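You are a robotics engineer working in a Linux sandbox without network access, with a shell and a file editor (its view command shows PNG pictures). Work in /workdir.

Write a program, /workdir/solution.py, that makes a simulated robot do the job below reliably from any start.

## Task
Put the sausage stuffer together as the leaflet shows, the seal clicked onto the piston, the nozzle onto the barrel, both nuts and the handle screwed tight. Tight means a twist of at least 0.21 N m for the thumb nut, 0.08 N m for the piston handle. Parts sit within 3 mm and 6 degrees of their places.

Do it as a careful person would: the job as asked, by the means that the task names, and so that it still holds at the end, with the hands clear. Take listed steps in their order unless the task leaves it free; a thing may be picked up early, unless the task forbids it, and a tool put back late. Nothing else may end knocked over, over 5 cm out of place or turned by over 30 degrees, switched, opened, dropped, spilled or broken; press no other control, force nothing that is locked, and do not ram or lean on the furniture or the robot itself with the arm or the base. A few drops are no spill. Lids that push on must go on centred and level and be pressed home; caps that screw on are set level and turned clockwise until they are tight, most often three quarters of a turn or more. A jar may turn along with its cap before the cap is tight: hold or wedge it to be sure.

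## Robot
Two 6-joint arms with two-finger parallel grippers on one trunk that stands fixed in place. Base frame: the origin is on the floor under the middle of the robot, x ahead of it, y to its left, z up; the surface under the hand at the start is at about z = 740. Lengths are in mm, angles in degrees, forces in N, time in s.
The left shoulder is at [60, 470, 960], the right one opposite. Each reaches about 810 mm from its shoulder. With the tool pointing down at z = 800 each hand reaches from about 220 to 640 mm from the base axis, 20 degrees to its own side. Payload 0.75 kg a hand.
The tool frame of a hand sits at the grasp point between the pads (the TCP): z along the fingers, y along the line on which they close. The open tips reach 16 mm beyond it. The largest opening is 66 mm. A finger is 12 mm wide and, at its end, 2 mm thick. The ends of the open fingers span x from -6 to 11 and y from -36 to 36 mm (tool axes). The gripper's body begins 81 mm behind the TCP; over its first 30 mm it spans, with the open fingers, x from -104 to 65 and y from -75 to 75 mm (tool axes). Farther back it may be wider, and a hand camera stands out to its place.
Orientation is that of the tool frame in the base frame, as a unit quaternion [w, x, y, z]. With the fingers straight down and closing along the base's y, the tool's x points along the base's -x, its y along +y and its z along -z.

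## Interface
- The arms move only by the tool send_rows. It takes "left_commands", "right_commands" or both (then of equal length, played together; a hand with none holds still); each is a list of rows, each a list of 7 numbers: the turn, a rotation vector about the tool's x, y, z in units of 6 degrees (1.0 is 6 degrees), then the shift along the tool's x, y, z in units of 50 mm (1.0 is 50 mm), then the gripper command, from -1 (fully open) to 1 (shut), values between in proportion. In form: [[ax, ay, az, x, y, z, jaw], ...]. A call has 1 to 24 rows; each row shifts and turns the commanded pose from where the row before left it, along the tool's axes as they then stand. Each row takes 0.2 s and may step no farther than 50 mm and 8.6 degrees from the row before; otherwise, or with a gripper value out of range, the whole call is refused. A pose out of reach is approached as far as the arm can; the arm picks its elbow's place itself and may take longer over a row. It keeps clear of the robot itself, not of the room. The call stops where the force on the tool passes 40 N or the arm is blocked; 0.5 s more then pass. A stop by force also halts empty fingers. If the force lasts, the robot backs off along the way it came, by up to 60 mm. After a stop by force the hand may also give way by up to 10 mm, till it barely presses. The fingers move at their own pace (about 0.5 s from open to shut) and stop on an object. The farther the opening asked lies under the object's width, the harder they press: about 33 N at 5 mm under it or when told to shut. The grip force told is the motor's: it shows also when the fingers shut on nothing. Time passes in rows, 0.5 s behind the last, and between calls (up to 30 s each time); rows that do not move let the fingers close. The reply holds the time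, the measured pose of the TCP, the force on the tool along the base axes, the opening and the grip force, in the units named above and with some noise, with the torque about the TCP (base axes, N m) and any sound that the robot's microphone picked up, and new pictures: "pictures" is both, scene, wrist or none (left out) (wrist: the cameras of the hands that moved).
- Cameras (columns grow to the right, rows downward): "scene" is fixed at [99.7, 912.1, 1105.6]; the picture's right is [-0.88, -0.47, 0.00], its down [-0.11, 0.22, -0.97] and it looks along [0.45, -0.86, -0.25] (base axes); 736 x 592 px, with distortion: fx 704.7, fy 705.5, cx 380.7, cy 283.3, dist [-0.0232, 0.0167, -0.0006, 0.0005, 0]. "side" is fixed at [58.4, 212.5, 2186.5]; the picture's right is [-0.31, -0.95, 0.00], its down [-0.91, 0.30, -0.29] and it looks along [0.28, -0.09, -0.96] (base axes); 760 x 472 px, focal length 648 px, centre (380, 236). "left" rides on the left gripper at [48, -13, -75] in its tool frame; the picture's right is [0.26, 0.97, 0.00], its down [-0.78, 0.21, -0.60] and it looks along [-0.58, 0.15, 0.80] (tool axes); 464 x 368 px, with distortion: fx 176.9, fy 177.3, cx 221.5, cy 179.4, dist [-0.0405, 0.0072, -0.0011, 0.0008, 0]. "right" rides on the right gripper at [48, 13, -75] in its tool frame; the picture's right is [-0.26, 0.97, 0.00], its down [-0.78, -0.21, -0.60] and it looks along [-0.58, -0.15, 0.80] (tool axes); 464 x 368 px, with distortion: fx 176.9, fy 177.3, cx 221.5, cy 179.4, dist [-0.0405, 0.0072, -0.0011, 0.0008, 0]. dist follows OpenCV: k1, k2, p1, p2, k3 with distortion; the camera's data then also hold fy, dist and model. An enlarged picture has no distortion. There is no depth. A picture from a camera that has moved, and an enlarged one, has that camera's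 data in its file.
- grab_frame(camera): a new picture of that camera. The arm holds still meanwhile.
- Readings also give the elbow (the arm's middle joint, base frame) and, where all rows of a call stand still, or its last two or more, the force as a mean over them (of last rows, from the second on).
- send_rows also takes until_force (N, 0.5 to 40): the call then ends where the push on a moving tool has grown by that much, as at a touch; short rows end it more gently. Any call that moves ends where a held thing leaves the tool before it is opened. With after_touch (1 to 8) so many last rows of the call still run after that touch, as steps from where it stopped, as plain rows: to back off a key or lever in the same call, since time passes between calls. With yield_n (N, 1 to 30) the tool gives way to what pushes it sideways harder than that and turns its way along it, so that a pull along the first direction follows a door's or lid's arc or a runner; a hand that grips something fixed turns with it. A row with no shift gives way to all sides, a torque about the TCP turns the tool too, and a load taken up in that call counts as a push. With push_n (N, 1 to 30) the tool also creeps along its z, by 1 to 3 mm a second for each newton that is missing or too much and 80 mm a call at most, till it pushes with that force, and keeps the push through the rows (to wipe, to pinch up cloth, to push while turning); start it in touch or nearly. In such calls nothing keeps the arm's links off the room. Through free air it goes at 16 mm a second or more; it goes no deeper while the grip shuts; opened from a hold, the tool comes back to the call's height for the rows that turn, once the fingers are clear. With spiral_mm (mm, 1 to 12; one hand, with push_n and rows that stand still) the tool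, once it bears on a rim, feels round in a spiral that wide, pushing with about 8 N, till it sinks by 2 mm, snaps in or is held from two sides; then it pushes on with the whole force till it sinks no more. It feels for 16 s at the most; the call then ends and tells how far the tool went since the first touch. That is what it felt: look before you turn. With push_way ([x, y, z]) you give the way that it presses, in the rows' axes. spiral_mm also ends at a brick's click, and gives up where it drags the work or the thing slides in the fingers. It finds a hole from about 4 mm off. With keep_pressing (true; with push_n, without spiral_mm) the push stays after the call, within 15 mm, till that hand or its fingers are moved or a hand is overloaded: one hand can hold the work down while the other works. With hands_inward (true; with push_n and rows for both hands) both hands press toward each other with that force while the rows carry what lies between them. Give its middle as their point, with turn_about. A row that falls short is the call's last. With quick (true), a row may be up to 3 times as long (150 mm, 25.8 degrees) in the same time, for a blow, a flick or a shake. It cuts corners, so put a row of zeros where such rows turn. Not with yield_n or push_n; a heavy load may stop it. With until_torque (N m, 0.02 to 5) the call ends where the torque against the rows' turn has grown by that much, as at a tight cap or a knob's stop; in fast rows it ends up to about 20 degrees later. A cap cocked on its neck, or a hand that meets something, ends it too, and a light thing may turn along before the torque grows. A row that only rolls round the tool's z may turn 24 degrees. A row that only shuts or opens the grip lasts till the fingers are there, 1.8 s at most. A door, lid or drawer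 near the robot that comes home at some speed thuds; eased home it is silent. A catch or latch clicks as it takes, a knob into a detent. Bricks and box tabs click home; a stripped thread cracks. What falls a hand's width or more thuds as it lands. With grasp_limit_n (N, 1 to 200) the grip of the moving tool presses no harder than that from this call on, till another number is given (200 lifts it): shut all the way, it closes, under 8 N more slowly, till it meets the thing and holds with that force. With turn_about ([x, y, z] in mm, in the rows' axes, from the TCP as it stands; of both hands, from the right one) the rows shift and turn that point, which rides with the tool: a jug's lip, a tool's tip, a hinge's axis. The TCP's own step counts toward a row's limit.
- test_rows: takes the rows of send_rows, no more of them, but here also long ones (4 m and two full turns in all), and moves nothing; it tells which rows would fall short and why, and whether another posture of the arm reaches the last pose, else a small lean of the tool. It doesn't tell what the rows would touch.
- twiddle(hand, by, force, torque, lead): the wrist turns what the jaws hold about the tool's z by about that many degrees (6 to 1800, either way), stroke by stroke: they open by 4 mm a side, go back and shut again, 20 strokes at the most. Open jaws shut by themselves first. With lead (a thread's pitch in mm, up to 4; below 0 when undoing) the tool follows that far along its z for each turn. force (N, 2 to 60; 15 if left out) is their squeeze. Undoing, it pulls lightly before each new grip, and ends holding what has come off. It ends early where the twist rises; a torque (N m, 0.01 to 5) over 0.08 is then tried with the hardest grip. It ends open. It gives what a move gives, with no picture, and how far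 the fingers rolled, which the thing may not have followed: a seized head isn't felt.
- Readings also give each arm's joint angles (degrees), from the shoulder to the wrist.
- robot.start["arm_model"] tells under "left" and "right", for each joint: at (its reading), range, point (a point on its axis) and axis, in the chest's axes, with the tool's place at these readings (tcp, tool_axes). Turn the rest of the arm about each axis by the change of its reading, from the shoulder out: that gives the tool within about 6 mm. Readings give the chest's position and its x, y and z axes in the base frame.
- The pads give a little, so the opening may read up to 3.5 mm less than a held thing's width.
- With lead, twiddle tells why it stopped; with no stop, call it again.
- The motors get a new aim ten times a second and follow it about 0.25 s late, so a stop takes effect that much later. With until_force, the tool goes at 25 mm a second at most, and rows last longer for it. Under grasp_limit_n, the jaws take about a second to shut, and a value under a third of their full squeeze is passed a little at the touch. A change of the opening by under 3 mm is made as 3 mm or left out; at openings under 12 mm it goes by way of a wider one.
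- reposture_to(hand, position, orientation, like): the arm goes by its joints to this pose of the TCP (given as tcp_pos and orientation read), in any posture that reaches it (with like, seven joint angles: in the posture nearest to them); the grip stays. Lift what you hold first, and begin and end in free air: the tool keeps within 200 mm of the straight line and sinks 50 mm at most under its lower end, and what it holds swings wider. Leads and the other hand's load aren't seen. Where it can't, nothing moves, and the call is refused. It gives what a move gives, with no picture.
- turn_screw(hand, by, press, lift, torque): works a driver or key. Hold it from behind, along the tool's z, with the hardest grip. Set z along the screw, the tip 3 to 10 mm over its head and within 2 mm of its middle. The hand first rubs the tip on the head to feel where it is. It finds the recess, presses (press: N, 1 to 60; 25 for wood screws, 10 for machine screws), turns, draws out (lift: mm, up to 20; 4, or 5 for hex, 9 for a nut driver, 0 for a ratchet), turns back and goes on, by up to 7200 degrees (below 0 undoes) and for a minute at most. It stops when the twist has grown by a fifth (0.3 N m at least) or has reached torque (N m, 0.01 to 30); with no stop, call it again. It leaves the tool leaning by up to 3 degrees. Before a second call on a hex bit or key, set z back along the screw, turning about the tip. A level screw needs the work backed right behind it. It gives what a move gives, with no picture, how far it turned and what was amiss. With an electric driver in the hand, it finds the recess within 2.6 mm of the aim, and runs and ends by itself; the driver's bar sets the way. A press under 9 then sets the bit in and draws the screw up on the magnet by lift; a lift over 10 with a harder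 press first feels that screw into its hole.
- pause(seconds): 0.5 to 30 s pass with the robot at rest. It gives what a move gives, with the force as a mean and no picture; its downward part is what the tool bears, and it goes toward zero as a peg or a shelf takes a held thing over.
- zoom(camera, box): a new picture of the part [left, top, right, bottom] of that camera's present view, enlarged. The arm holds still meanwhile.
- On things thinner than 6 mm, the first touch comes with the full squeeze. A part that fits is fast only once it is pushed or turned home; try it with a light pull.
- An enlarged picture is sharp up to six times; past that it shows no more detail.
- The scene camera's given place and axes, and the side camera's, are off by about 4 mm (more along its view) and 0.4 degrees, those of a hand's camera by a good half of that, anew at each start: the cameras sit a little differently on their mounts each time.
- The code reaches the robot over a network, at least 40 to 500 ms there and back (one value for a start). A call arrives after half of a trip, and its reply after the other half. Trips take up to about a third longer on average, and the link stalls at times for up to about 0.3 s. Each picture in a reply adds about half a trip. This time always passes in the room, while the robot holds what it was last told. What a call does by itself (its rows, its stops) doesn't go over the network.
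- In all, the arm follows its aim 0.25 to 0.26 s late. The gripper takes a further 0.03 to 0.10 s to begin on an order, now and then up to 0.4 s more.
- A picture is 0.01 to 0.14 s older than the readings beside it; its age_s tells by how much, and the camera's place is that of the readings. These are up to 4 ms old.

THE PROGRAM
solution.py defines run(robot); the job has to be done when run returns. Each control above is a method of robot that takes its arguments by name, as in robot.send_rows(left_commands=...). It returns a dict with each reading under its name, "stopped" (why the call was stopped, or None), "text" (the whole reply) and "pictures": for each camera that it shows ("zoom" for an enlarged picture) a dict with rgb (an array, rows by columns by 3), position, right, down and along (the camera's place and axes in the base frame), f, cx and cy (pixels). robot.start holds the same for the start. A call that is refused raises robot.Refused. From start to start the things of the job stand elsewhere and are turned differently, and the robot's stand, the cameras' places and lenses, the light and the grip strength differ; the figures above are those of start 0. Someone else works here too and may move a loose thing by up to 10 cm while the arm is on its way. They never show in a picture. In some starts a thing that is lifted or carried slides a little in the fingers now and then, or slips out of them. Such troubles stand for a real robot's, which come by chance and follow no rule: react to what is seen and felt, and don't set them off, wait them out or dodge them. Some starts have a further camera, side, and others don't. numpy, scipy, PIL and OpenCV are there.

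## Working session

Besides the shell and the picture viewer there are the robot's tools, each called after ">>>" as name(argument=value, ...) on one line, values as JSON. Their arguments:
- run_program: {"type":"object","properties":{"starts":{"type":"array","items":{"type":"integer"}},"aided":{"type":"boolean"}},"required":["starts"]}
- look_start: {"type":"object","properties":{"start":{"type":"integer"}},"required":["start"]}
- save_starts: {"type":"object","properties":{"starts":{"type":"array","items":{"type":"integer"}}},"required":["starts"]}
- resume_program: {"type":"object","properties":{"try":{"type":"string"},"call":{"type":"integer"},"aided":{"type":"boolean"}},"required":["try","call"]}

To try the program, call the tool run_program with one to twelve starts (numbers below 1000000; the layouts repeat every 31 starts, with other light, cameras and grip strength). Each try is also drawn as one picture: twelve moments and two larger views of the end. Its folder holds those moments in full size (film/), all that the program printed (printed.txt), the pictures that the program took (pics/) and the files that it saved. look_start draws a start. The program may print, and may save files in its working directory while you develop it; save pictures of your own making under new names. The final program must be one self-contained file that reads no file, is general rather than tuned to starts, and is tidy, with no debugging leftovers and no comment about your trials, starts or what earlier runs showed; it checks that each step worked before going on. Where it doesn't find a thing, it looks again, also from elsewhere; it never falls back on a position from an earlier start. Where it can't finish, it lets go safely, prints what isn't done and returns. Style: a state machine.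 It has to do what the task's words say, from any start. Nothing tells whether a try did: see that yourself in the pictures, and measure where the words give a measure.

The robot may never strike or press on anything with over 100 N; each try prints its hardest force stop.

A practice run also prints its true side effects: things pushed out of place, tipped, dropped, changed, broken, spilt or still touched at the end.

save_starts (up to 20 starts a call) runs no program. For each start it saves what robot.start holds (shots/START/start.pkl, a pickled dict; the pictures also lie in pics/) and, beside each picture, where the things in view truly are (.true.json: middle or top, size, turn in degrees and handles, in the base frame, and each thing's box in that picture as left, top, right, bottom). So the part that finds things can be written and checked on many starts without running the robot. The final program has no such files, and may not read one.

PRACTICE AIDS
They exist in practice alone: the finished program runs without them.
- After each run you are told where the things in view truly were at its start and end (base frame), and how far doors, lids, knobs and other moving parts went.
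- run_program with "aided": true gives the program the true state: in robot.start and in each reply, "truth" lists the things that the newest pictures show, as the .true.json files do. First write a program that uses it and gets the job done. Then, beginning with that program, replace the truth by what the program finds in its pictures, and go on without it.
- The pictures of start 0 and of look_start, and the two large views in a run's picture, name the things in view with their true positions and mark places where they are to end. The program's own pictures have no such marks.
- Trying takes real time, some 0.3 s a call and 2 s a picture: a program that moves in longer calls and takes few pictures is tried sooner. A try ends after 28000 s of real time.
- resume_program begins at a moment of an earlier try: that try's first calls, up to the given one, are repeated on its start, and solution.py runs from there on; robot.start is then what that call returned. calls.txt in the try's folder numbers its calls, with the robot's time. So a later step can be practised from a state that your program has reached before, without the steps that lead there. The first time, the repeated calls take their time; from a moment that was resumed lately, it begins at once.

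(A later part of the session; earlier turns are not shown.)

```bash
cd /workdir; cat src/hands.py src/find.py
```

```text
from find import *

# ---------------------------------------------------- taking and letting go

HARDEST = 200
# The pull on a post that moves the base, across and along the line of the posts, and the lift that eases it (N).
DRAG_FORCES, DRAG_LIFT = np.array([9.0, 15.0, 1.0]), 6.0


class Hands(Finder):
    """Taking, carrying and putting down."""

    def holder(self, name):
        return next((hand for hand, arm in self.arms.items() if arm.holding == name), None)

    def free_hands(self):
        return [hand for hand, arm in self.arms.items() if not arm.holding and not arm.busy]

    def go_near(self, hand, goals, opening=None):
        """Travel to the first of some poses that is in reach and clear, or else to the last."""
        arm, room = self.arms[hand], Room(self.world, hand, other_arm=False)
        for T in goals[:-1]:
            q = self.world.postures(hand, T)
            if strain(q) < 12 and room.clearance(q, opening or arm.opening, arm.load, T=T) > 6:
                return self.go(hand, T, opening)
        return self.go(hand, goals[-1], opening)

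    def withdraw(self, hand, distance=50.0, up=False):
        """Move straight out of a tight place by the clearest way: along the fingers if need be, or upwards."""
        arm, room, options = self.arms[hand], Room(self.world, hand), []
        back, inward = -arm.pose[:3, 2], heading(bearing(shoulder(hand) - arm.pose[:3, 3]))
        ways = [UP, UP + back, back] if up else [back, UP + back, UP]
        for k, way in enumerate([*ways, UP + 0.4 * inward, UP + inward]):
            try:
                path = arm.line(frame(distance * unit(way)) @ arm.pose, 10)
            except NoWay:
                continue
            options.append((k - sum(min(room.clearance(q, arm.opening, arm.load), 3) for q in path), k, path))
        if not options or not arm.follow(min(options)[2]):
            raise Trouble(f"the {hand} hand can't draw back")

    def reach_for(self, name, move):
        """Close the fingers on a part, with looks at it on the way."""
        world, hand, grasp, arm = self.world, move.hand, move.grasp, self.arms[move.hand]

        def tool(back):
            return world.pose(name) @ grasp.pose @ shift(z=-back)

        def watch(slack):
            if not self.look(hand, [name], slack=slack):
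                raise Trouble(f"the {name} is not where it was")

        if OTHER[hand] in self.free_hands():
            self.park(OTHER[hand])
        self.go_near(hand, [tool(110), tool(80), tool(BACK_OFF)], grasp.opening)
        watch(SHOVED)
        if not Planner(world).take(name, [grasp], [hand]):
            raise NoWay(f"the {name} can't be taken as planned")
        self.go(hand, tool(BACK_OFF))
        watch(SHOVED)
        arm.glide(tool(28))
        arm.settle(tool(28), 1.5)
        watch(None)
        arm.glide(tool(0), 7)
        arm.settle(tool(0), 0.8)
        arm.grip(HARDEST)
        if abs(arm.opening - grasp.width + 1) > 4 or arm.opening < grasp.width / 2:
            arm.jaws(grasp.opening)
            raise Trouble(f"the fingers did not close on the {name}")

    def take(self, name, move, lift=40):
        """Pick a part up."""
        world, hand, arm = self.world, move.hand, self.arms[move.hand]
        self.reach_for(name, move)
        held = world.relative(name, hand)[0]
        world.put(name, shift(y=-(held @ move.grasp.pose)[1, 3]) @ held, EXACT, hand)
        world.loosen(name, (1.2, 0.8, 1.2, 3, 3, 3), world.pivot(name))
        arm.holding, arm.held_width = name, arm.opening
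        if lift:
            self.withdraw(hand, lift, up=True)
        self.check_load(hand)

    def check_load(self, hand):
        """See how the held part sits in the fingers now."""
        world, name = self.world, self.arms[hand].holding
        world.loosen(name, CREPT, world.pivot(name))
        if not self.look(hand, [name], slack=SLID):
            world.loosen(name, SLID, world.pivot(name))
            if not self.measure(name, hand, np.eye(4), (1.5, 1.5, 1.5, 9, 9, 9), free=self.free_hands(), slack=SLID):
                raise Trouble(f"the {name} can't be seen in the hand")

    def let_go(self, hand, parent, widest=22.0):
        """Open the fingers as far as there is room for; the part now rests on `parent`."""
        arm = self.arms[hand]
        name, arm.holding = arm.holding, None
        self.world.attach(name, parent)
        room = Room(self.world, hand, table_weight=0)
        widths = [min(arm.opening + more, WIDEST) for more in (8, 12, 17, 22) if more <= widest]
        arm.jaws(max(widths, key=lambda width: room.clearance(arm.q, width) + 0.05 * width))

    def put_down(self, hand, spot):
        """Set the held part down at a pose on the table or a tray."""
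        world, arm, name = self.world, self.arms[hand], self.arms[hand].holding

        def tool(rise):
            return shift(z=rise) @ spot @ inv(world.relative(name, hand)[0])

        self.go(hand, tool(30))
        self.check_load(hand)
        arm.glide(tool(6))
        arm.settle(tool(5), 1.5)
        arm.push(tool(-2), -2 * UP)
        arm.push(arm.pose)
        self.let_go(hand, None)
        self.withdraw(hand)
        world.put(name, spot, EXACT)
        world.loosen(name, (3, 3, 0.3, 0.5, 0.5, 5), world.pivot(name))
        if not self.look(hand, [name], slack=SHOVED):
            raise Trouble(f"the {name} did not stay where it was put")

    def put_away(self, hand):
        """Set the held part down at any free place, if it can be, at one that it can be fitted from."""
        name, planner = self.arms[hand].holding, Planner(self.world)
        spots = planner.spots(name, any_way_up=True)
        extra = np.minimum(planner.prospects(name, spots)[0], 10) + 5 * np.array([rank(T) for T in spots])
        extra += np.linalg.norm(spots[:, :3, 3] - self.arms[hand].pose[:3, 3], axis=1) / 200
        way = planner.onward(hand, np.stack([shift(z=30) @ spots, spots], 1), extra=extra)
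        if way is None:
            raise NoWay(f"there is no place to put the {name} down")
        self.put_down(hand, way[-1])

    def relay(self, name, move):
        self.take(name, move)
        self.put_down(move.hand, move.way[-1])

    def drag(self, drag):
        """Draw the base along by one of its posts."""
        world, hand, arm = self.world, drag.move.hand, self.arms[drag.move.hand]
        planned, post = world.pose("base"), shift(y=drag.post)
        self.reach_for("base", drag.move)
        start, held = world.pose("base"), inv(world.pose("base")) @ arm.pose
        way = start @ inv(planned) @ drag.move.way
        course, path, pulls = (way[-1] @ post - start @ post)[:3, 3], [], []
        for a, b in zip([start, *way], way):
            path += [arm.solve(blend(a, b, s) @ held, path[-1] if path else None) for s in (0.5, 1)]
            pulls += [b[:3, :3] @ (DRAG_FORCES * unit(DRAG_FORCES * (course @ b[:3, :3]))) + DRAG_LIFT * UP] * 2
        arm.follow(path[:1] * 3 + path, [share * pulls[0] for share in (0.3, 0.6, 0.9)] + pulls)
        arm.push(arm.pose)
        reached = arm.pose @ inv(held)
        middle = apply(reached, post[:3, 3])
        world.put("base", shift(middle[0], middle[1], TABLE) @ rz(yaw_of(reached)) @ inv(post), EXACT)
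        world.loosen("base", (3, 3, 0.2, 0.2, 0.2, 3 + len(way)), post)
        arm.jaws(drag.move.grasp.opening)
        self.look("scene", ["base"])
        self.withdraw(hand, 65)
        if not self.measure("base", hand, np.eye(4), (1.5, 1.5, 1.5, 1, 1, 0.7), free=[hand]):
            raise Trouble("the base is not where it was drawn to")
from rig import *

# ----------------------------------------------------------------- finding

HIGH_SLANTS = ((90, -28), (78, -15), (63, 0), (48, 15))
LEVEL, LEANING = (25, 25, 0.4, 0.3, 0.3, 8), (25, 25, 3, 7, 7, 8)
SURE = 0.55


def region(middle, half):
    """Least and greatest x and y of a piece of the table."""
    return np.array(middle[:2]) - half, np.array(middle[:2]) + half


def lattice(low, high, step):
    counts = np.ceil((high - low) / step).astype(int)
    return low + (np.indices(counts).reshape(2, -1).T + 0.5) * (high - low) / counts


def cover(area, margin):
    """Points just over the table in and round an area."""
    return np.pad(lattice(area[0] - margin, area[1] + margin, 40), ((0, 0), (0, 1)), constant_values=TABLE + 10)


def sweep(world, picture, camera, name, area, rests):
    """Where in an area a part's outline agrees best with a picture: scores, rests and poses, the best first."""
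    back, found = inv(world.pose(camera + " camera")), []
    scale = picture.f / np.linalg.norm(apply(back, [*np.mean(area, 0), TABLE]))
    radius = MESH[kind_of(name)].radius
    level = int(np.clip(np.log2(radius * scale / 9), 1, 3))
    step = 1.4 * 2 ** level / scale
    half = (area[1] - area[0]) / np.ceil((area[1] - area[0]) / 150) / 2
    for cell in lattice(*area, 150):
        places = np.pad(lattice(cell - half, cell + half, step), ((0, 0), (0, 1)))
        places[:, 2] = TABLE if kind_of(name) in ("base", "tray") else floor_height(world, places)
        for rest in rests:
            count = 1 if rest.period == 1 else int(radius / step / 2) + 1
            turns = np.array([rz(angle) for angle in (np.arange(count) + 0.5) * 30 / count - 15])
            for yaw in range(0, rest.period, 30):
                T = back @ shift(*cell, TABLE) @ rz(yaw) @ rest.pose
                outline = Outline(picture, world.meshes(name), T, spacing=max(3, radius * scale / 7), margin=1e4)
                poses = np.tile(turns @ rz(yaw) @ rest.pose, (len(places), 1, 1))
                poses[:, :3, 3] += np.repeat(places, count, 0)
                if len(outline) >= 12:
                    scores = outline.scores(T, back @ poses, level)
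                    found.append((scores.max(), rest, poses[scores.argmax()]))
    return sorted(found, key=lambda option: -option[0]), step


def facing(picture, group, T, beyond):
    """The turn about its axis at which a nearly symmetric part agrees best with a picture; None if in doubt.
    Only what lies `beyond` that far from the axis tells."""
    turns, evidence = np.arange(-9, 351, 2.0).reshape(-1, 10), []
    for near in turns:
        middle = T @ rz(near.mean())
        outline = Outline(picture, group, middle, beyond=beyond)
        evidence += list((outline.scores(middle, T @ np.array([rz(a) for a in near]), 0) - 0.2) * len(outline))
    turns, evidence = turns.ravel(), np.array(evidence)
    best = turns[evidence.argmax()]
    return best if evidence.max() > evidence[abs(wrap(turns - best)) > 25].max() + 9 else None


class Finder(Rig):
    """Looking for things whose place is not known."""

    def suppose(self, name, rest, T, slack):
        self.world.put(name, T, (0.01, 0.01, 0.01, 0.01, 0.01, 12 if kind_of(name) in ("nut", "piston") else 0.01))
        self.world.loosen(name, slack, inv(rest.pose))

    def try_pose(self, picture, camera, name, rest, T, step, slack):
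        """Fit a part to a picture, about where a sweep has seen it."""
        world, middle = self.world, MESH[kind_of(name)].middle
        self.suppose(name, rest, T, slack)
        expected, covariance, _ = world.expect(name, camera + " camera")
        ray = unit(expected[:3, :3].T @ apply(expected, middle))
        across = (np.eye(3) - np.outer(ray, ray)) @ carry(frame(middle))[:3]
        covariance = np.linalg.inv(np.linalg.inv(covariance) + across.T @ across / (0.6 * step) ** 2)
        return Fit(picture, world.meshes(name), expected, covariance, world.screens(camera + " camera", name))

    def examine(self, camera, name, guesses, step):
        """Look closely at a place, and take the part in if one of the guessed poses there is borne out."""
        world, kind, eye = self.world, kind_of(name), camera + " camera"
        box = self.frame_box(camera, np.concatenate([apply(T, PART_POINTS[kind]) for _, T in guesses]), 10)
        if box is None:
            return
        picture, options = self.zoom(camera, box), []
        for rest, T in guesses:
            for slack, share in ((LEVEL, 1), (LEANING, 0.88))[:1 if kind in ("base", "tray") else 2]:
                fit = self.try_pose(picture, camera, name, rest, T, step, slack)
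                if fit.score > SURE and fit.count > 40 and kind in ("base", "barrel"):
                    group = [(MESH[kind_of(part)], local) for part, local in world.group(name)]
                    angle = facing(picture, group, fit.pose, 44 if kind == "barrel" else 0)
                    if angle is None:
                        continue
                    T = T @ rz(angle + untwist(inv(world.relative(name, eye)[0]) @ fit.pose)[5])
                    fit = self.try_pose(picture, camera, name, rest, T, step, slack)
                framed = ~np.isnan(lens_pixels(self.lenses[camera], apply(fit.pose, PART_POINTS[kind]))[:, 0])
                if fit.score > SURE and fit.count > 40 and framed.mean() > 0.85:
                    options.append((share * fit.score * fit.count ** 0.35, fit, T, rest, slack))
        if options:
            _, fit, T, rest, slack = max(options, key=lambda option: option[0])
            self.suppose(name, rest, T, slack)
            world.accept(eye, name, fit)
        else:
            world.forget(name)

    def scan(self, camera, names, area, points, any_way_up):
        """Look for parts in an area with a camera from where it is; `points` have to be in the picture."""
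        world, box = self.world, self.frame_box(camera, points, 12)
        if box is None:
            return
        picture = self.zoom(camera, box)
        for name in names:
            mesh, rests = MESH[kind_of(name)], RESTS[kind_of(name)][:None if any_way_up or name == "nozzle" else 1]
            found, step = sweep(world, picture.without(world.screens(camera + " camera", name)), camera, name, area, rests)
            for _ in range(2):
                found = [option for option in found if option[0] > 0.3]
                if not found or name in world.parts:
                    break
                middles = np.array([apply(T, mesh.middle) for _, _, T in found])
                here = np.linalg.norm(middles - middles[0], axis=1) < 10 + min(mesh.radius / 3, 20)
                guesses = {}
                for (score, rest, T), near in zip(found, here):
                    if near and score > 0.75 * found[0][0]:
                        guesses.setdefault(id(rest), (rest, T))
                self.examine(camera, name, list(guesses.values()), step)
                found = [option for option, near in zip(found, here) if not near]

    def overview(self, points, weights=None, earlier=(), hands=tuple(SIDE)):
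        """Bring a free hand's camera high up to a new place from which it sees most of the points.
        Returns the hand, or None."""
        def missed():
            distance = np.linalg.norm(points - self.world.pose(hand + " camera")[:3, 3], axis=1)
            return 1 - np.average(self.visible(hand, points) * np.minimum(1, (380 / distance) ** 0.5), weights=weights)

        options = []
        for hand in [hand for hand in hands if not self.arms[hand].holding]:
            poses = [T for T in viewpoints(hand, points.mean(0), (300, 390, 480), HIGH_SLANTS)
                     if T[2, 3] > TABLE + 235 and all(gap(T, old)[0] > 90 for old in earlier)]
            options += self.rate_views(hand, poses, missed, 40)
        for _, hand, T in sorted(options, key=lambda option: option[0])[:6]:
            try:
                self.park(OTHER[hand])
                self.arms[hand].travel(T)
                return hand
            except NoWay:
                continue
        return None

    def find(self, names, area, views=3, any_way_up=False, hands=tuple(SIDE)):
        """Look for parts in an area from several sides. Returns whether all are known now."""
        earlier, margin = [], min(max(MESH[kind_of(name)].radius for name in names) * 0.7, 150)
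        points = cover(area, margin if kind_of(names[0]) in ("base", "tray") else 20)
        weights = np.ones(len(points))
        for _ in range(views):
            missing = [name for name in names if name not in self.world.parts]
            if missing:
                camera = self.overview(points, weights, earlier, hands) or "scene"
                earlier += [self.arms[camera].pose] if camera in SIDE else []
                self.scan(camera, missing, area, points, any_way_up)
                weights *= np.where(self.visible(camera, points), 0.3, 1)
        return all(name in self.world.parts for name in names)
```

```bash
cd /workdir; cat src/rig.py src/arm.py
```

```text
from arm import *

# ----------------------------------------------------------------- looking

CLOSE_SLANTS = ((12, 35), (30, 15), (55, 0), (75, -15))
# How a part may have moved unseen, a little and at the most: on the table, and between the pads.
NUDGED, SHOVED = (3, 3, 0.2, 0.2, 0.2, 2), (8, 8, 0.3, 0.3, 0.3, 8)
CREPT, SLID = (0.8, 0.2, 0.8, 0.7, 2, 0.7), (5, 0.5, 5, 3, 12, 3)
# For parts that may have turned about their axis unseen: the score under which that is tried, and the turns.
SPINS = {"piston": (0.72, (15, 30, 45)), "nut": (0.55, (20, 40)), "handle": (0.55, range(15, 180, 15))}


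def lens_pixels(lens, points):
    """Where points before a camera appear in its own picture; not a number outside its view."""
    xy = points[:, :2] / np.maximum(points[:, 2:], 1e-3)
    square = (xy ** 2).sum(1, keepdims=True)
    k1, k2 = lens.get("dist", (0, 0))[:2]
    uv = [lens["cx"], lens["cy"]] + lens["f"] * xy * (1 + k1 * square + k2 * square ** 2)
    inside = (points[:, 2] > 10) & (square[:, 0] < 3.5) & (uv >= 0).all(1) & (uv <= lens["size"]).all(1)
    return np.where(inside[:, None], uv, np.nan)


def ball(middle, radius):
    return middle + radius * unit(np.indices((3, 3, 3)).reshape(3, -1).T - 0.999)


class Rig:
    """The robot with its two arms, its cameras and the world model."""

    def __init__(self, robot):
        self.robot, self.world, self.reply = robot, World(), robot.start
        self.arms = {hand: Arm(self, hand) for hand in SIDE}
        self.lenses, self.snaps = {}, 0
        for name, data in robot.start["pictures"].items():
            self.lenses[name] = {**data, "rgb": None, "size": np.array(data["rgb"].shape[1::-1])}
            if name not in SIDE:
                self.world.put(name + " camera", camera_frame(data), (4, 4, 8, 0.4, 0.4, 0.4))

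    def call(self, control, **arguments):
        self.reply = getattr(self.robot, control)(**arguments)
        for arm in self.arms.values():
            arm.note(self.reply)
        self.snaps += any("heard" in line and "snap" in line for line in self.reply["text"].splitlines())
        return self.reply

    def park(self, hand):
        home = tool_frame((310, 420 * SIDE[hand], 1070), 180 - 12 * SIDE[hand])
        if gap(self.arms[hand].pose, home)[0] > 60:
            self.arms[hand].travel(home)

    def go(self, hand, goal, opening=None):
        """Travel to a pose, with the other arm out of the way if need be."""
        try:
            self.arms[hand].travel(goal, opening)
        except NoWay:
            self.park(OTHER[hand])
            self.arms[hand].travel(goal, opening)

    def points(self, name):
        if name in SIDE:
            tips = FINGER_POINTS[FINGER_POINTS[:, 2] > -36] + [0, self.world.openings[name] / 2, 0]
            return apply(self.world.pose(name), np.r_[tips, tips * [1, -1, 1]])
        return apply(self.world.pose(name), PART_POINTS[kind_of(name)])

    def frame_box(self, camera, points, margin=8.0):
        """The part of a camera's view that shows the points, or None if it shows none."""
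        lens = self.lenses[camera]
        uv = lens_pixels(lens, apply(inv(self.world.pose(camera + " camera")), points))
        if np.isnan(uv).all():
            return None
        low, high, size = np.nanmin(uv, 0) - margin, np.nanmax(uv, 0) + margin, lens["size"]
        half = size / 2 * np.clip(((high - low) / size).max(), 1 / 6, 1)
        middle = np.clip((low + high) / 2, half, size - half)
        return [int(round(x)) for x in (*(middle - half), *(middle + half))]

    def zoom(self, camera, box=None):
        box = box or [0, 0, *map(int, self.lenses[camera]["size"])]
        picture = Picture(self.robot.zoom(camera=camera, box=box)["pictures"]["zoom"])
        if camera in SIDE:
            self.arms[camera].note_picture(picture)
        return picture

    def read(self, picture, camera, names, slack=None):
        """Fit things to a picture, and take in those that agree with it. The first may have moved by `slack`,
        and any that fits poorly may have been turned or nudged."""
        world, eye, seen = self.world, camera + " camera", {}

        def refit(worlds, least):
            better, other = max(((other.fit(picture, eye, name), other) for other in worlds),
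                                key=lambda pair: pair[0].score * pair[0].convincing)
            if not better.convincing or better.score < least:
                return fit
            world.P, world.locals = other.P, other.locals
            return better

        for name in names:
            fit, (poor, spins) = world.fit(picture, eye, name), SPINS.get(kind_of(name), (-1, ()))
            if slack and name == names[0]:
                fit = refit([world.loosened(name, slack)], (fit.score + 0.08) * fit.convincing)
            if fit.count and fit.score < poor and (name == "piston" or world.footing(name) == "base"):
                fit = refit([world.spun(name, angle) for angle in spins], max(fit.score + 0.15, 0.6))
            if fit.count and fit.score < 0.65 and world.footing(name):
                fit = refit([world.loosened(world.footing(name), NUDGED)], max(fit.score + 0.15, 0.68))
            if fit.convincing:
                world.accept(eye, name, fit)
                seen[name] = fit
        return seen

    def look(self, camera, names, points=None, slack=None):
        """Take an enlarged picture of things (or of given points on them) and correct the model by it."""
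        points = np.concatenate([self.points(name) for name in names]) if points is None else points
        world = self.world.loosened(names[0], slack) if slack else self.world
        T, covariance, _ = world.expect(names[0], camera + " camera")
        middle = apply(inv(world.pose(names[0])), points.mean(0))
        A = carry(frame(middle))[:3]
        blur = math.sqrt(np.trace(A @ covariance @ A.T)) / max(np.linalg.norm(apply(T, middle)), 50)
        box = self.frame_box(camera, points, 6 + (1.2 if slack else 2) * blur * self.lenses[camera]["f"])
        return {} if box is None else self.read(self.zoom(camera, box), camera, names, slack)

    def visible(self, camera, points):
        """Which of the points a camera has in view."""
        X = apply(inv(self.world.pose(camera + " camera")), points)
        shown = ~np.isnan(lens_pixels(self.lenses[camera], X)[:, 0])
        for mesh, T in self.world.screens(camera + " camera", None):
            shown[shown] = ~mesh.hides(inv(T)[:3, 3], apply(inv(T), X[shown]))
        return shown

    def foresee(self, camera, names, points, watch, unseen):
        """The variance of `watch` (rows over the state) that a look would leave, and a cost for what stays unseen."""
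        world, lens, P, cost = self.world, self.lenses[camera], self.world.P, 3.0 * len(unseen)
        box = self.frame_box(camera, points)
        if box is not None:
            scale = lens["size"][0] / (box[2] - box[0])
            view = Lens(lens["f"] * scale, (np.array([lens["cx"], lens["cy"]]) - box[:2]) * scale, lens["size"])
            for name in names:
                T, J = world.relative(name, camera + " camera")
                outline = Outline(view, world.meshes(name), T, world.screens(camera + " camera", name), spacing=12)
                if len(outline) >= 10:
                    G = outline.project(T)[2]
                    H, noise = G.T @ G, world.expect(name, camera + " camera")[2]
                    P = P - P @ J.T @ np.linalg.inv(np.eye(6) + H @ (J @ P @ J.T + noise)) @ H @ J @ P
                    cost -= 3.0 * (name in unseen) * min(len(outline) / 30, 1)
        return cost + np.einsum("ij,jk,ik->", watch, P, watch)

    def rate_views(self, hand, poses, judge, most):
        """Some clear ones among poses of a hand, each with what `judge` says while the model has the hand there."""
        arm, room = self.arms[hand], Room(self.world, hand)
        kept, options = self.world.joints[hand], []
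        for T in RANDOM.permutation(poses):
            q = self.world.postures(hand, T)
            if (len(options) < most and np.isfinite(strain(q))
                    and room.clearance(q, arm.opening, arm.load, T=T, enough=20) > 20):
                self.world.joints[hand] = q
                options.append((judge(), hand, T))
        self.world.joints[hand] = kept
        return options

    def measure(self, name, other, pivot, needed, points=None, free=(), looks=5, slack=None):
        """Look from the most telling sides until two things have been seen and one is known against the other
        within `needed` (at `pivot`). The hands `free` may move for it. Returns whether both were seen."""
        world, seen, tried = self.world, set(), []
        names = [n for n in (other, name) if n not in SIDE and n is not None]
        points = np.concatenate([self.points(n) for n in names]) if points is None else points
        cameras = [camera for camera in self.lenses if camera != "side"]
        for _ in range(looks):
            if seen == set(names) and (world.doubt(name, other, pivot) < needed).all():
                break
            watch = carry(pivot) @ world.relative(name, other)[1] / np.array(needed)[:, None]
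            unseen = set(names) - seen
            options = [(self.foresee(camera, names, points, watch, unseen), camera, None) for camera in cameras]
            if not options or min(options)[0] > 1.5:
                for hand in free:
                    poses = [T for T in viewpoints(hand, points.mean(0), (160, 230, 320), CLOSE_SLANTS)
                             if all(gap(T, old)[0] > 50 for old in tried)]
                    options += self.rate_views(
                        hand, poses, lambda: 1.3 * self.foresee(hand, names, points, watch, unseen), 15)
            if not options:
                break
            _, camera, T = min(options, key=lambda option: option[0])
            if T is not None:
                tried.append(T)
                try:
                    self.arms[camera].travel(T)
                except NoWay:
                    continue
            cameras = [c for c in cameras if c != camera]
            seen |= set(self.look(camera, names, points, None if names[0] in seen else slack))
        return seen == set(names)
from drag import *

# ------------------------------------------------------------- arm control

JOINT_GRAIN = np.array([0.03, 0.04, 0.05, 0.1, 0.08, 0.15])
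STIFFNESS = np.array([84.0, 260.0, 185.0, 56.0, 80.0, 20.0])


class Trouble(Exception):
    """A step did not go as planned."""


class NoWay(Trouble):
    """A move is out of reach or not clear."""

    def __init__(self, why, *dead_ends):
        super().__init__(why)
        self.dead_ends = dead_ends


class Dropped(Trouble):
    """What a hand held has left it."""


def friction(q):
    """How far each aim has to lead its joint before it slides; the shoulder's grows with the reach."""
    reach = 306 * math.sin(math.radians(q[1] + 11)) + 300 * math.sin(math.radians(q[1] + q[2]))
    return np.array([0.3, 0.16 + 0.00105 * reach, 0.36, 0.1, 0.12, 0.22])


def read_pose(reply, hand):
    w, x, y, z = reply[hand + "_orientation"]
    return frame(reply[hand + "_tcp_pos"], Rotation.from_quat([x, y, z, w]).as_matrix())


class Arm:
    """One arm. Each joint sticks until its aim leads it by `sag`, give or take its friction (degrees)."""

    def __init__(self, rig, hand):
        self.rig, self.world, self.hand = rig, rig.world, hand
        start = rig.robot.start
        self.aim = read_pose(start, hand)
        self.camera_offset = start["pictures"][hand]["position"] - (self.aim @ CAMERA_MOUNT[hand])[:3, 3]
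        self.sag = np.zeros(6)
        self.note(start)
        self.width, self.holding, self.held_width, self.busy = WIDEST, None, 0.0, False

    def note(self, reply):
        hand = self.hand
        angles = np.delete(reply[hand + "_joint angles"], 2)
        exact = inverse(hand, read_pose(reply, hand), angles)
        self.q = angles if exact is None or abs(exact - angles).max() > 1 else exact
        self.force = np.array(reply.get(hand + "_mean force", reply[hand + "_contact_force"]))
        self.torque = np.array(reply[hand + "_ft_torque"])
        self.opening = self.world.openings[hand] = reply[hand + "_opening"]
        self.world.move_joints(hand, self.q)

    def note_picture(self, picture):
        q = inverse(self.hand, frame(-self.camera_offset) @ picture.stated @ inv(CAMERA_MOUNT[self.hand]), self.q)
        if q is not None:
            self.world.move_joints(self.hand, q)

    @property
    def pose(self):
        return self.world.tool(self.hand, self.q)

    @property
    def load(self):
        return self.world.group(self.hand)

    @property
    def lag(self):
        aimed = inverse(self.hand, self.aim, self.q)
        return self.sag if aimed is None else wrap(aimed - self.q)

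    def lead(self, q, force, torque=(0, 0, 0)):
        """How far the aims have to lead the joints for the tool to exert a force (N) and a torque (N m)."""
        J = jacobian(self.hand, q)
        return np.degrees(np.degrees(J[:3].T) @ force / 1000 + J[3:].T @ torque) / STIFFNESS

    def lose_aim(self):
        self.aim = forward(self.hand, self.q + self.sag - self.lead(self.q, self.force, self.torque))

    def rows(self, aims):
        """Rows that lead the aim through the given poses, none of them too long."""
        rows = []
        for goal in aims:
            start, (distance, angle) = self.aim, gap(self.aim, goal)
            rolling = distance < 0.01 and start[:3, 2] @ goal[:3, 2] > 1 - 1e-9
            count = int(max(distance / 48, angle / (23.9 if rolling else 8.3))) + 1
            for k in range(count):
                aim = blend(start, goal, (k + 1) / count)
                step = np.round(untwist(inv(self.aim) @ aim), 5)
                step[:5] *= not rolling
                rows.append([*(step[3:] / 6), *(step[:3] / 50), 1 - 2 * self.width / WIDEST])
                self.aim = self.aim @ twist(step)
        return [[float(x) for x in row] for row in rows]

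    def play(self, aims, **options):
        """Send the aim through poses (as the motors read them). Returns whether all were played."""
        rows = self.rows(aims)
        for k in range(0, len(rows), 24):
            reply = self.rig.call("send_rows", **{self.hand + "_commands": rows[k:k + 24]}, **options)
            halted = reply["stopped"] or "out of reach" in reply["text"]
            if "pose is now the measured one" in reply["text"]:
                self.aim = read_pose(reply, self.hand)
            elif halted or "push_n" in options:
                self.lose_aim()
            if self.holding and ("left the tool" in str(reply["stopped"]) or self.opening < self.held_width / 2 - 1):
                name, self.holding = self.holding, None
                self.world.forget(name)
                raise Dropped(f"the {name} slipped out of the {self.hand} hand")
            if halted:
                return False
        return True

    def follow(self, path, forces=None, rest=1, **options):
        """Lead the joints along a path, each aimed beyond its friction in the way that it has to go.
        `forces` are what the tool is to exert at each of its points."""
        before, reached, pulled, aims = self.q, self.q, np.zeros(6), []
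        travel = abs(np.array(path) - before).max(0)
        for k, q in enumerate(path):
            moving = abs(q - reached) > JOINT_GRAIN
            pulled = np.where(moving, np.sign(q - reached), pulled)
            reached = np.where(moving, q, reached)
            lead = self.sag + pulled * friction(q) + (0 if forces is None else self.lead(q, forces[k]))
            aims.append(forward(self.hand, reached + lead))
        done = self.play(aims + aims[-1:] * rest, **options)
        if done and forces is None:
            error = self.lag - self.sag
            sliding = (pulled != 0) & ((travel > 0.8) | ((self.q - before) * pulled > 0.05) | (error * pulled > friction(q)))
            error -= np.where(sliding, pulled * friction(q), np.clip(error, -friction(q), friction(q)))
            self.sag += (0.9 if travel.max() > 4 else 0.5) * error
        return done

    def solve(self, T, near=None):
        q = self.world.solve(self.hand, T, self.q if near is None else near)
        if q is None or (q < JOINT_LOW).any() or (q > JOINT_HIGH).any():
            raise NoWay(f"the {self.hand} arm can't reach", (self.hand, T))
        return q

    def line(self, goal, step, start=None):
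        """The joint path that takes the fingers straight to a pose."""
        start, path = self.pose if start is None else start, [self.q]
        distance, angle = gap(start, goal)
        count = int(max(distance / step, angle / min(7, step / 2.5))) + 1
        for k in range(count):
            path.append(self.solve(blend(start, goal, (k + 1) / count), path[-1]))
        return path[1:]

    def glide(self, goal, step=12, **options):
        path = self.line(goal, step)
        if len(path) > 1:
            path.insert(-1, 0.25 * path[-2] + 0.75 * path[-1])
        return self.follow(path, **options)

    def settle(self, goal, tolerance=0.6, point=(0, 0, 0), loose=(0, 0, 0), tries=7):
        """Bring a point of the hand to its place within the tolerance (mm); twice that along `loose`."""
        for k in range(tries):
            error = apply(goal, point) - apply(self.pose, point)
            axes = rz(bearing(goal[:3, 3] - shoulder(self.hand)))[:3, :3]
            judged = (error - 0.6 * (error @ loose) * np.array(loose)) @ axes
            if gap(self.pose, goal)[1] > 0.5 + 0.4 * tolerance:
                self.glide(goal)
            elif np.linalg.norm(judged) > tolerance * (1 + 0.6 * k / tries):
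                self.glide(frame(axes @ np.where(abs(judged) > tolerance / 2, error @ axes, 0)) @ self.pose)
            else:
                break

    def push(self, goal, force=(0, 0, 0), step=4, rest=2, **options):
        """Go straight towards a pose that lies in touch with something, and press on by a force there."""
        path = self.line(goal, step)
        ramp = np.linspace(0, 1, int(np.linalg.norm(force) / 2.5) + 2)[1:]
        forces = [np.zeros(3)] * (len(path) - 1) + [share * np.array(force) for share in ramp]
        return self.follow(path + path[-1:] * (len(ramp) - 1), forces, rest, **options)

    def travel(self, goal, opening=None):
        """Go to a pose of the fingers by a way that is clear."""
        room, near = Room(self.world, self.hand), self.world.postures(self.hand, goal)
        self.width = self.width if opening is None else opening
        q = self.solve(goal, None if np.isnan(near).any() else near)
        for _ in range(3):
            path = route(room, self.q, q, max(self.width, self.opening), self.load)
            if path is None:
                break
            path = [self.q] + path
            if self.follow([0.6 * path[0] + 0.4 * path[1], *path[1:-1], 0.3 * path[-2] + 0.7 * path[-1], path[-1]]):
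                return
            if self.rig.reply["stopped"]:
                raise Trouble(f"the {self.hand} arm was stopped on its way: {self.rig.reply['stopped']}")
        raise NoWay(f"no clear way for the {self.hand} arm", (self.hand, goal))

    def jaws(self, width, **options):
        self.width = float(np.clip(width, 0, WIDEST))
        self.play([self.aim], **options)

    def grip(self, force):
        self.jaws(0, grasp_limit_n=force)
        self.jaws(0)

    def roll(self, angle, step=23.0, **options):
        """Turn the last joint alone: clockwise, seen from behind the fingers."""
        count = int(abs(angle) / step) + 1
        return self.play([self.aim @ rz(angle * (k + 1) / count) for k in range(count)], **options)
```

```bash
cd /workdir; cat src/room.py src/route.py src/parts.py
```

```text
from world import *

# --------------------------------------------------------------- clearance


def prism(hx, hy, r, z0, z1, T=np.eye(4), wall=1e6):
    """A solid for distance tests: a rounded rectangle, hollow if `wall` is given, from z0 to z1."""
    return T @ shift(z=(z0 + z1) / 2), (hx, hy, r, wall, (z1 - z0) / 2)


def cylinder(r, z0, z1, T=np.eye(4), wall=1e6):
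    return prism(r, r, r, z0, z1, T, wall)


def box(x0, x1, y0, y1, z0, z1):
    return prism((x1 - x0) / 2, (y1 - y0) / 2, 0, z0, z1, shift((x0 + x1) / 2, (y0 + y1) / 2))


def limb(a, b, r):
    return cylinder(r, -r / 2, np.linalg.norm(b - a) + r / 2, frame(a, swing(UP, b - a)))


SOLIDS = {
    "base": [prism(62.5, 100, 19.5, 0, PLATE), cylinder(47.2, PLATE, CUP_TOP, wall=6.4),
             *[cylinder(r, 0, z, shift(y=y)) for y in (POST_Y, -POST_Y) for r, z in ((8, POST_SHOULDER), (4, STUD_TOP))]],
    "barrel": [cylinder(40.5, 0, BARREL_TOP, wall=2.6), cylinder(12.5, 40, SPIGOT_X, shift(z=OUTLET_Z) @ ry(90))],
    "nozzle": [cylinder(15, 0, 30, ry(90)), cylinder(9, 30, 100, ry(90))],
    "piston": [cylinder(36, 0, FLANGE), cylinder(29, 0, HUB_TOP), cylinder(7.8, 0, ROD_TOP), cylinder(4, 0, PISTON_TOP)],
    "seal": [cylinder(36.5, 0, 12, wall=7.2)],
    "bridge": [prism(17, 93, 16.5, 0, BRIDGE_THICKNESS)],
    "nut": [cylinder(15.5, 0, 19)],
    "handle": [cylinder(13, 0, 30), cylinder(8.5, -50, 50, shift(z=20) @ ry(90))],
    "tray": [prism(160, 140, 20, 0, 10, wall=5)],
}
CRADLE = [box(17, 25, 55.5, 94.5, 4, 25), box(78, 86, 62.5, 87.5, 4, 25)]
ROBOT = [box(-400, 180, -630, 630, 0, 830), *[cylinder(80, -130, 40, frame(shoulder(hand))) for hand in SIDE]]
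TRAYS = ("left tray", "right tray")
BERTH = {"arm": 15, "robot": 6, "clutter": 5}


def gripper_body(hand):
    y = -12.6 * SIDE[hand]
    return [box(-23, 23, -76, 76, -101, -76), box(-38, 25, -22, 22, -145, -101), box(25, 65, y - 12, y + 12, -100, -76),
            prism(23.5, 24, 0, -14, 14, shift(-88, 0, -121) @ ry(27)), box(-72, -38, -22, 22, -140, -112)]


def skin(solids, spacing):
    """Points on the surface of solids."""
    points = []
    for T, (hx, hy, r, _, hz) in solids:
        corners = oblong(hx, hy, r, int(r * 1.6 / spacing) + 2)
        sides = zip(corners, np.roll(corners, -1, 0))
        ring = np.concatenate([np.linspace(a, b, int(np.ceil(np.linalg.norm(b - a) / spacing - 1e-6)), endpoint=False)
                               for a, b in sides])
        points += [apply(T, np.c_[ring, np.full(len(ring), z)]) for z in np.linspace(-hz, hz, int(2 * hz / spacing) + 2)]
    return np.concatenate(points)


def finger_points():
    z = np.r_[16, 12, 7, np.arange(0, -72, -8.0)]
    x0, x1, y0, y1 = (np.interp(z, FINGER[:, 0], FINGER[:, k]) for k in (1, 2, 3, 4))
    x0, x1 = np.minimum(x0, TIP_X - 8), np.maximum(x1, TIP_X + 8)
    return np.concatenate([np.c_[x0 + s * (x1 - x0), y, z] for s in (0, 0.33, 0.67, 1) for y in (y0, y1)])


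FINGER_POINTS = finger_points()
BODY_POINTS = {hand: skin(gripper_body(hand), 12) for hand in SIDE}
PART_POINTS = {kind: skin(solids, 12) for kind, solids in SOLIDS.items()}


def floor_height(world, points):
    """The height of what a loose part would rest on at each point."""
    height = np.full(len(points), TABLE)
    for name, half, rise in [(tray, (157, 137), TRAY_FLOOR - TABLE) for tray in TRAYS] + [("base", (62, 100), PLATE)]:
        if name in world.parts:
            height[(abs(apply(inv(world.pose(name)), points)[:, :2]) < half).all(1)] = TABLE + rise
    return height


def work_area(world):
    """Least and greatest x and y of the part of the table that the trays show to be there."""
    corners = np.concatenate([apply(world.pose(tray), PART_POINTS["tray"])[:, :2] for tray in TRAYS])
    return corners.min(0), corners.max(0)


class Room:
    """What one arm has to keep clear of, as the world model stands."""

    def __init__(self, world, hand, other_arm=True, table_weight=1.0):
        self.world, self.hand = world, hand
        found = [("table", *box(-400, 1500, -1500, 1500, 0, TABLE))] + [("robot", *solid) for solid in ROBOT]
        for name in world.parts:
            T = world.pose(name)
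            found += [(name, T @ local, size) for local, size in SOLIDS[kind_of(name)]]
            if name in TRAYS:
                found.append(("table", *prism(160, 140, 20, 0, TRAY_FLOOR - TABLE, T)))
            if name == "left tray":
                found += [("cradle", T @ local, size) for local, size in CRADLE]
        if all(tray in world.parts for tray in TRAYS):
            back = max(world.pose(name)[0, 3] + (170 if name in TRAYS else 130)
                       for name in (*TRAYS, "base") if name in world.parts)
            found.append(("clutter", *prism(300, 1500, 0, -100, 300, shift(back, 0, TABLE) @ ry(15) @ shift(300))))
        if other_arm:
            other = OTHER[hand]
            T, points = world.pose(other), chain(other, world.joints[other])[1]
            half = world.openings[other] / 2
            solids = gripper_body(other) + [box(-28, 28, -half - 28, half + 28, -76, -25),
                                            box(-18, 16, -half - 20, half + 20, -25, 16)]
            found += [("arm", T @ local, size) for local, size in solids]
            found += [("arm", *limb(a, b, 45)) for a, b in zip(points[1:4], [*points[2:4], apply(T, (0, 0, -150))])]
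        self.names = np.array([name for name, _, _ in found])
        self.back = np.array([inv(T)[:3] for _, T, _ in found], np.float32)
        self.sizes = np.array([size for _, _, size in found], np.float32)
        self.berth = np.array([BERTH.get(name, 0) for name in self.names], np.float32)
        self.weight = np.where(self.names == "table", table_weight, 1.0)

    def distances(self, points, which=slice(None)):
        X = self.back[which] @ np.r_[points.T, [np.ones(len(points))]].astype(np.float32)
        hx, hy, r, wall, hz = self.sizes[which].T[:, :, None]
        a, b = abs(X[:, 0]) - hx + r, abs(X[:, 1]) - hy + r
        flat = np.hypot(np.maximum(a, 0), np.maximum(b, 0)) + np.minimum(np.maximum(a, b), 0) - r
        flat, up = np.maximum(flat, -flat - wall), abs(X[:, 2]) - hz
        inside = np.minimum(np.maximum(flat, up), 0)
        return np.hypot(np.maximum(flat, 0), np.maximum(up, 0)) + inside - self.berth[which, None]

    def nearest(self, points, ignore=(), within=40):
        """The least distance from the points to any solid."""
        middle = (points.min(0) + points.max(0)) / 2
        near = self.distances(middle[None])[:, 0] < np.linalg.norm(points - middle, axis=1).max() + within
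        for name in ignore:
            near &= self.names != name
        return float((self.distances(points, near).min(1) * self.weight[near]).min(initial=within))

    def gaps(self, points, ignore=()):
        """The distance from each point to the nearest solid."""
        return self.distances(points, ~np.isin(self.names, ignore)).min(0, initial=1000)

    def clearance(self, q, opening, load=(), mating=(), T=None, enough=-np.inf):
        """Room to spare for the arm at q; no more is tested once it is under `enough`. `load` lists the
        carried parts with their poses in the hand. They may touch the things `mating`."""
        T = self.world.tool(self.hand, q) if T is None else T
        carried, finger = [name for name, _ in load], FINGER_POINTS + [0, opening / 2, 0]
        least = self.nearest(apply(T, np.r_[finger, finger * [1, -1, 1]]), carried)
        if least > enough:
            least = min(least, self.nearest(apply(T, BODY_POINTS[self.hand]), carried) - 2)
        for name, local in load:
            if least > enough:
                least = min(least, self.nearest(apply(T @ local, PART_POINTS[kind_of(name)]), [*carried, *mating]))
        if least > enough:
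            joints = chain(self.hand, q)[1]
            arm = np.r_[np.linspace(joints[2], joints[3], 9), np.linspace(joints[3], apply(T, (0, 0, -150)), 3)]
            least = min(least, self.nearest(arm, carried, 80) - 40)
        return least
from room import *

# ------------------------------------------------------ postures and routes

WORKING_LOW = np.array([-75, -75, 27, -120, 16, -158])
WORKING_HIGH = np.array([125, 66, 160, 120, 118, 158])


def strain(q):
    """A cost that grows as postures near the limits within which the arm works well, and is endless beyond."""
    _, _, elbow, roll, pitch, spin = np.moveaxis(q, -1, 0)
    over = np.array([(50 - elbow) / 12, (elbow - 135) / 20, (abs(roll) - 60) / 40, (40 - pitch) / 14,
                     (pitch - 100) / 10, (abs(spin) - 70) / 60])
    return np.where(((q > WORKING_LOW) & (q < WORKING_HIGH)).all(-1), (np.maximum(over, 0) ** 2).sum(0), np.inf)


def lifted(hand, q, rise):
    """The posture with the tool that much higher, drawn in towards the shoulder as far as needed."""
    T = forward(hand, q)
    inward = heading(bearing(shoulder(hand) - T[:3, 3]))
    for back in range(0, 260, 20):
        high = inverse(hand, frame(rise * UP + back * inward) @ T, q)
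        if high is not None and high[2] > min(q[2], 35) - 1:
            return high if high[4] < JOINT_HIGH[4] - 4 and abs(high - q)[3:].max() < 120 else None
    return None


def between(hand, a, b):
    """Postures from a to b, some 25 mm apart, with the tool's tilt changing evenly."""
    A, B = forward(hand, a), forward(hand, b)
    count = int(max(abs(b - a) / [3, 3, 4, 6, 6, 7])) + 1
    path = []
    for s in np.arange(1, count + 1) / count:
        q = a + s * (b - a)
        T = forward(hand, q)
        up = T[:3, :3] @ ((1 - s) * A[2, :3] + s * B[2, :3])
        level = inverse(hand, about(apply(T, (0, 0, -WRIST_TO_TCP)), swing(up, UP)) @ T, q)
        path.append((q, level))
    steps = np.diff([a] + [q if level is None else level for q, level in path], axis=0)
    even = abs(steps).max() < 14 and all(level is not None and 12 < level[4] < 122 and abs(level).max() < 170
                                         for _, level in path)
    return [level if even else q for q, level in path]


def route(room, start, goal, opening, load=()):
    """A joint path that keeps clear of everything, or None."""
    hand, known = room.hand, {}

    def clearance(q):
        key = tuple(q.round(2))
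        if key not in known:
            known[key] = room.clearance(q, opening, load)
        return known[key]

    def free(path):
        """Near a tight start or goal less room will do."""
        for q in sorted(path, key=lambda q: hash(q[1])):
            T = forward(hand, q)
            if clearance(q) < min(margin, *[spare - 2.5 + max(0.15 * (gap(T, end)[0] - alongside), -1)
                                            for end, spare in ends]):
                return False
        return True

    def paced(path):
        """The path with shorter steps where it is tight."""
        return [a + (b - a) * share for a, b in zip([start, *path], path)
                for share in ((0.5, 1) if min(clearance(a), clearance(b)) < 15 else (1,))]

    ends = [(forward(hand, q), clearance(q)) for q in (start, goal)]
    for margin, alongside, patience in ((28, 0, 25), (12, 0, 90), (10, 100, 90)):
        firsts, lasts = [(0, start)], [(0, goal)]
        for rise in (40, 90, 150, 220, 300):
            for found, q in ((firsts, start), (lasts, goal)):
                high = lifted(hand, q, rise)
                if high is not None and free(between(hand, q, high)):
                    found.append((rise, high))
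        options = [(up + down, [a, b]) for up, a in firsts for down, b in lasts]
        for share in (0.5, 0.0, 1.0):
            for fold in (100, 135):
                via = start + share * (goal - start)
                via[1:5] = 65 - fold, fold, 0, 100
                options += [(cost + 600, [a, via, b]) for cost, (a, b) in options[:len(firsts) * len(lasts)]]
        for _, vias in sorted(options, key=lambda option: option[0])[:patience]:
            stops = [start, *vias, goal]
            legs = [between(hand, a, b) for a, b in zip(stops, stops[1:]) if a is not b]
            if all(free(leg) for leg in legs):
                return paced([q for leg in legs for q in leg])
    return None


def viewpoints(hand, target, ranges, slants):
    """Tool frames from which the hand's camera sees a point; `slants` pairs its elevation with the tool's lean."""
    home, found = bearing(shoulder(hand) - target), []
    for distance in ranges:
        for side in home + np.arange(-100, 101, 25):
            for height, lean in slants:
                T = tool_frame((0, 0, 0), side - 10 * SIDE[hand], lean)
                eye = apply(frame(target) @ rz(side) @ ry(-height), (distance, 0, 0))
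                found.append(frame(eye - (T @ CAMERA_MOUNT[hand])[:3, 3]) @ T)
    return np.array(found)[strain(inverses(hand, np.array(found))) < 3]
from shapes import *

# ------------------------------------------------------------------- parts

TABLE, TRAY_FLOOR = 740.0, 744.0
FEET, PLATE, CUP_FLOOR, CUP_TOP = 4.0, 18.0, 19.0, 52.0
POST_Y, POST_SHOULDER, STUD_TOP = 75.0, 150.0, 172.0
OUTLET_Z, COLLAR_X, SPIGOT_X, BARREL_TOP = 22.0, 55.0, 74.0, 110.0
FLANGE, HUB_TOP, ROD_TOP, PISTON_TOP = 8.0, 20.0, 175.0, 184.0
BRIDGE_THICKNESS, NUT_SEAT = 14.0, 164.0


def base_mesh():
    """Origin on the table under the cup; x out of the slot, y along the posts."""
    section = ((40.8, PLATE), (40.8, CUP_TOP), (47.2, CUP_TOP), (47.2, PLATE))
    cup = np.array([[r * heading(a + s * (360 - 2 * a)) + z * UP
                     for r, z in section for a in [np.degrees(np.arcsin(11.9 / r))]]
                    for s in np.linspace(0, 1, 45)])
    cup = np.array([np.tile(cup[0].mean(0), (4, 1)), *cup, np.tile(cup[-1].mean(0), (4, 1))])
    edge = oblong(62.5, 100, 19.5)
    post = [(0, PLATE), (8, PLATE), (8, POST_SHOULDER), (3.9, POST_SHOULDER),
            (3.9, STUD_TOP - 1), (2.9, STUD_TOP), (0, STUD_TOP)]
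    return Mesh((extrude([(edge, FEET), (edge, PLATE - 1), (oblong(61.5, 99, 18.5), PLATE)]), RED), (cup, RED),
                *[(revolve(post, 24, shift(y=y)), STEEL) for y in (POST_Y, -POST_Y)])


def barrel_mesh():
    """Origin in the middle of its bottom; x along the outlet."""
    body = [(0, 0), (40, 0), (40, 108), (42.5, 108), (42.5, BARREL_TOP), (37.9, BARREL_TOP), (37.9, 4), (0, 4)]
    outlet = [(11, 39), (11, 50), (14.5, 50), (14.5, COLLAR_X), (11, COLLAR_X), (11, SPIGOT_X - 1.2),
              (9.8, SPIGOT_X), (7.9, SPIGOT_X), (7.9, 40), (0, 40)]
    return Mesh((revolve(body), STEEL), (revolve(outlet, 24, shift(z=OUTLET_Z) @ ry(90)), STEEL))


def nozzle_mesh():
    """Origin in the wide mouth; x towards the thin end."""
    wall = [(11.3, 0), (15, 0), (15, 26), (9.5, 40), (7.5, 100), (6.1, 100), (6.1, 40), (11.3, 26), (11.3, 0)]
    return Mesh((revolve(wall, 32, ry(90)), WHITE))


def piston_mesh():
    """Origin in the middle of its face; x towards a corner of the six-sided rod."""
    head = [(0, 0), (34, 0), (36, 2), (36, FLANGE), (29, FLANGE), (29, HUB_TOP - 1.5), (27.5, HUB_TOP), (0, HUB_TOP)]
    rod = [(0, HUB_TOP), (8, HUB_TOP), (8, ROD_TOP), (0, ROD_TOP)]
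    stud = [(3.9, ROD_TOP), (3.9, PISTON_TOP - 1), (2.9, PISTON_TOP), (0, PISTON_TOP)]
    return Mesh((revolve(head), WHITE), (revolve(rod, 6), STEEL), (revolve(stud, 16), STEEL))


def seal_mesh():
    return Mesh((revolve([(29.3, 0), (35.5, 0), (36.5, 1), (36.5, 11), (35.5, 12), (29.3, 12), (29.3, 0)]), RED))


def bridge_mesh():
    """Origin under the middle hole; y along its length."""
    edge, top = oblong(17, 93, 16.5), BRIDGE_THICKNESS
    holes = [(revolve([(r + 0.01, top), (r, top), (r, top - 1)], 24, shift(y=y)), STEEL)
             for r, y in ((8.9, 0), (4.9, POST_Y), (4.9, -POST_Y))]
    return Mesh((extrude([(edge, 0), (edge, top)]), RED), *holes)


def nut_mesh():
    """Origin under the thread; x towards one of the six lobes."""
    lobes = np.array([(15 + np.cos(np.radians(6 * a))) * heading(a)[:2] for a in np.arange(0, 360, 7.5)])
    return Mesh((revolve([(0, 0), (10, 0), (10, 7)], 24), STEEL),
                (extrude([(lobes, 7), (lobes, 18), (lobes / 2, 19.7)]), BLACK))


def handle_mesh():
    """Origin under the thread; x along the bar."""
    bar = [(0, -50), (6, -50), (8.5, -47.5), (8.5, 47.5), (6, 50), (0, 50)]
    return Mesh((revolve([(0, 0), (13, 0), (13, 28), (11, 30), (0, 30)], 32), BLACK),
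                (revolve(bar, 24, shift(z=20) @ ry(90)), BLACK))


def tray_mesh():
    levels = [(0.5, 0), (0, 8), (1.5, 10), (3.5, 10), (5, 4)]
    return Mesh((extrude([(oblong(160 - d, 140 - d, 20 - d), z) for d, z in levels]), STEEL))


# Sections of a finger: z, least and greatest x, inner and outer y.
FINGER = np.array([(-76, -20.5, 20.5, 8.5, 27.5), (-57, -20.5, 20.5, 7.5, 27.5), (-55, -24.8, 24.9, 7.3, 27.5),
                   (-50, -28, 28.2, 7.2, 27.3), (-46.8, -27.3, 26.4, 6.65, 26.5), (-36.2, -23.1, 17.6, 5.5, 24.9),
                   (-28, -19.7, 16.2, 4.6, 21.8), (16, -1.7, 8.4, -0.3, 1.36)])
TIP_X, TIP_Z, WIDEST = 2.5, 16.0, 66.0


def finger_mesh(side):
    def loft(sections):
        return extrude([(rectangle(x0, x1, *sorted((side * y0, side * y1))), z) for z, x0, x1, y0, y1 in sections])
    return Mesh((loft(FINGER[:-2]), HIDDEN), (loft(FINGER[-3:]), STEEL))


MESH = {"base": base_mesh(), "barrel": barrel_mesh(), "nozzle": nozzle_mesh(), "piston": piston_mesh(),
        "seal": seal_mesh(), "bridge": bridge_mesh(), "nut": nut_mesh(), "handle": handle_mesh(),
        "tray": tray_mesh()}
FINGER_MESH = {side: finger_mesh(side) for side in (1, -1)}


def gripper_mesh(hand):
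    y = -12.6 * (1 if hand == "left" else -1)
    blocks = [block(-23, 23, -76, 76, -101, -76), block(-38, 25, -22, 22, -200, -101), block(25, 65, y - 12, y + 12, -100, -80),
              block(-23.5, 23.5, -24, 24, -14, 14, shift(-88, 0, -121) @ ry(27)), block(-72, -38, -22, 22, -140, -112)]
    return Mesh(*[(rings, HIDDEN) for rings in blocks])


GRIPPER_MESH = {hand: gripper_mesh(hand) for hand in SIDE}
LINK_MESH = Mesh((block(-28, 28, -28, 28, -30, 330), HIDDEN))


def kind_of(name):
    return name.split()[-1]


def fingers(opening):
    return [(FINGER_MESH[side], shift(y=side * opening / 2)) for side in (1, -1)]
```

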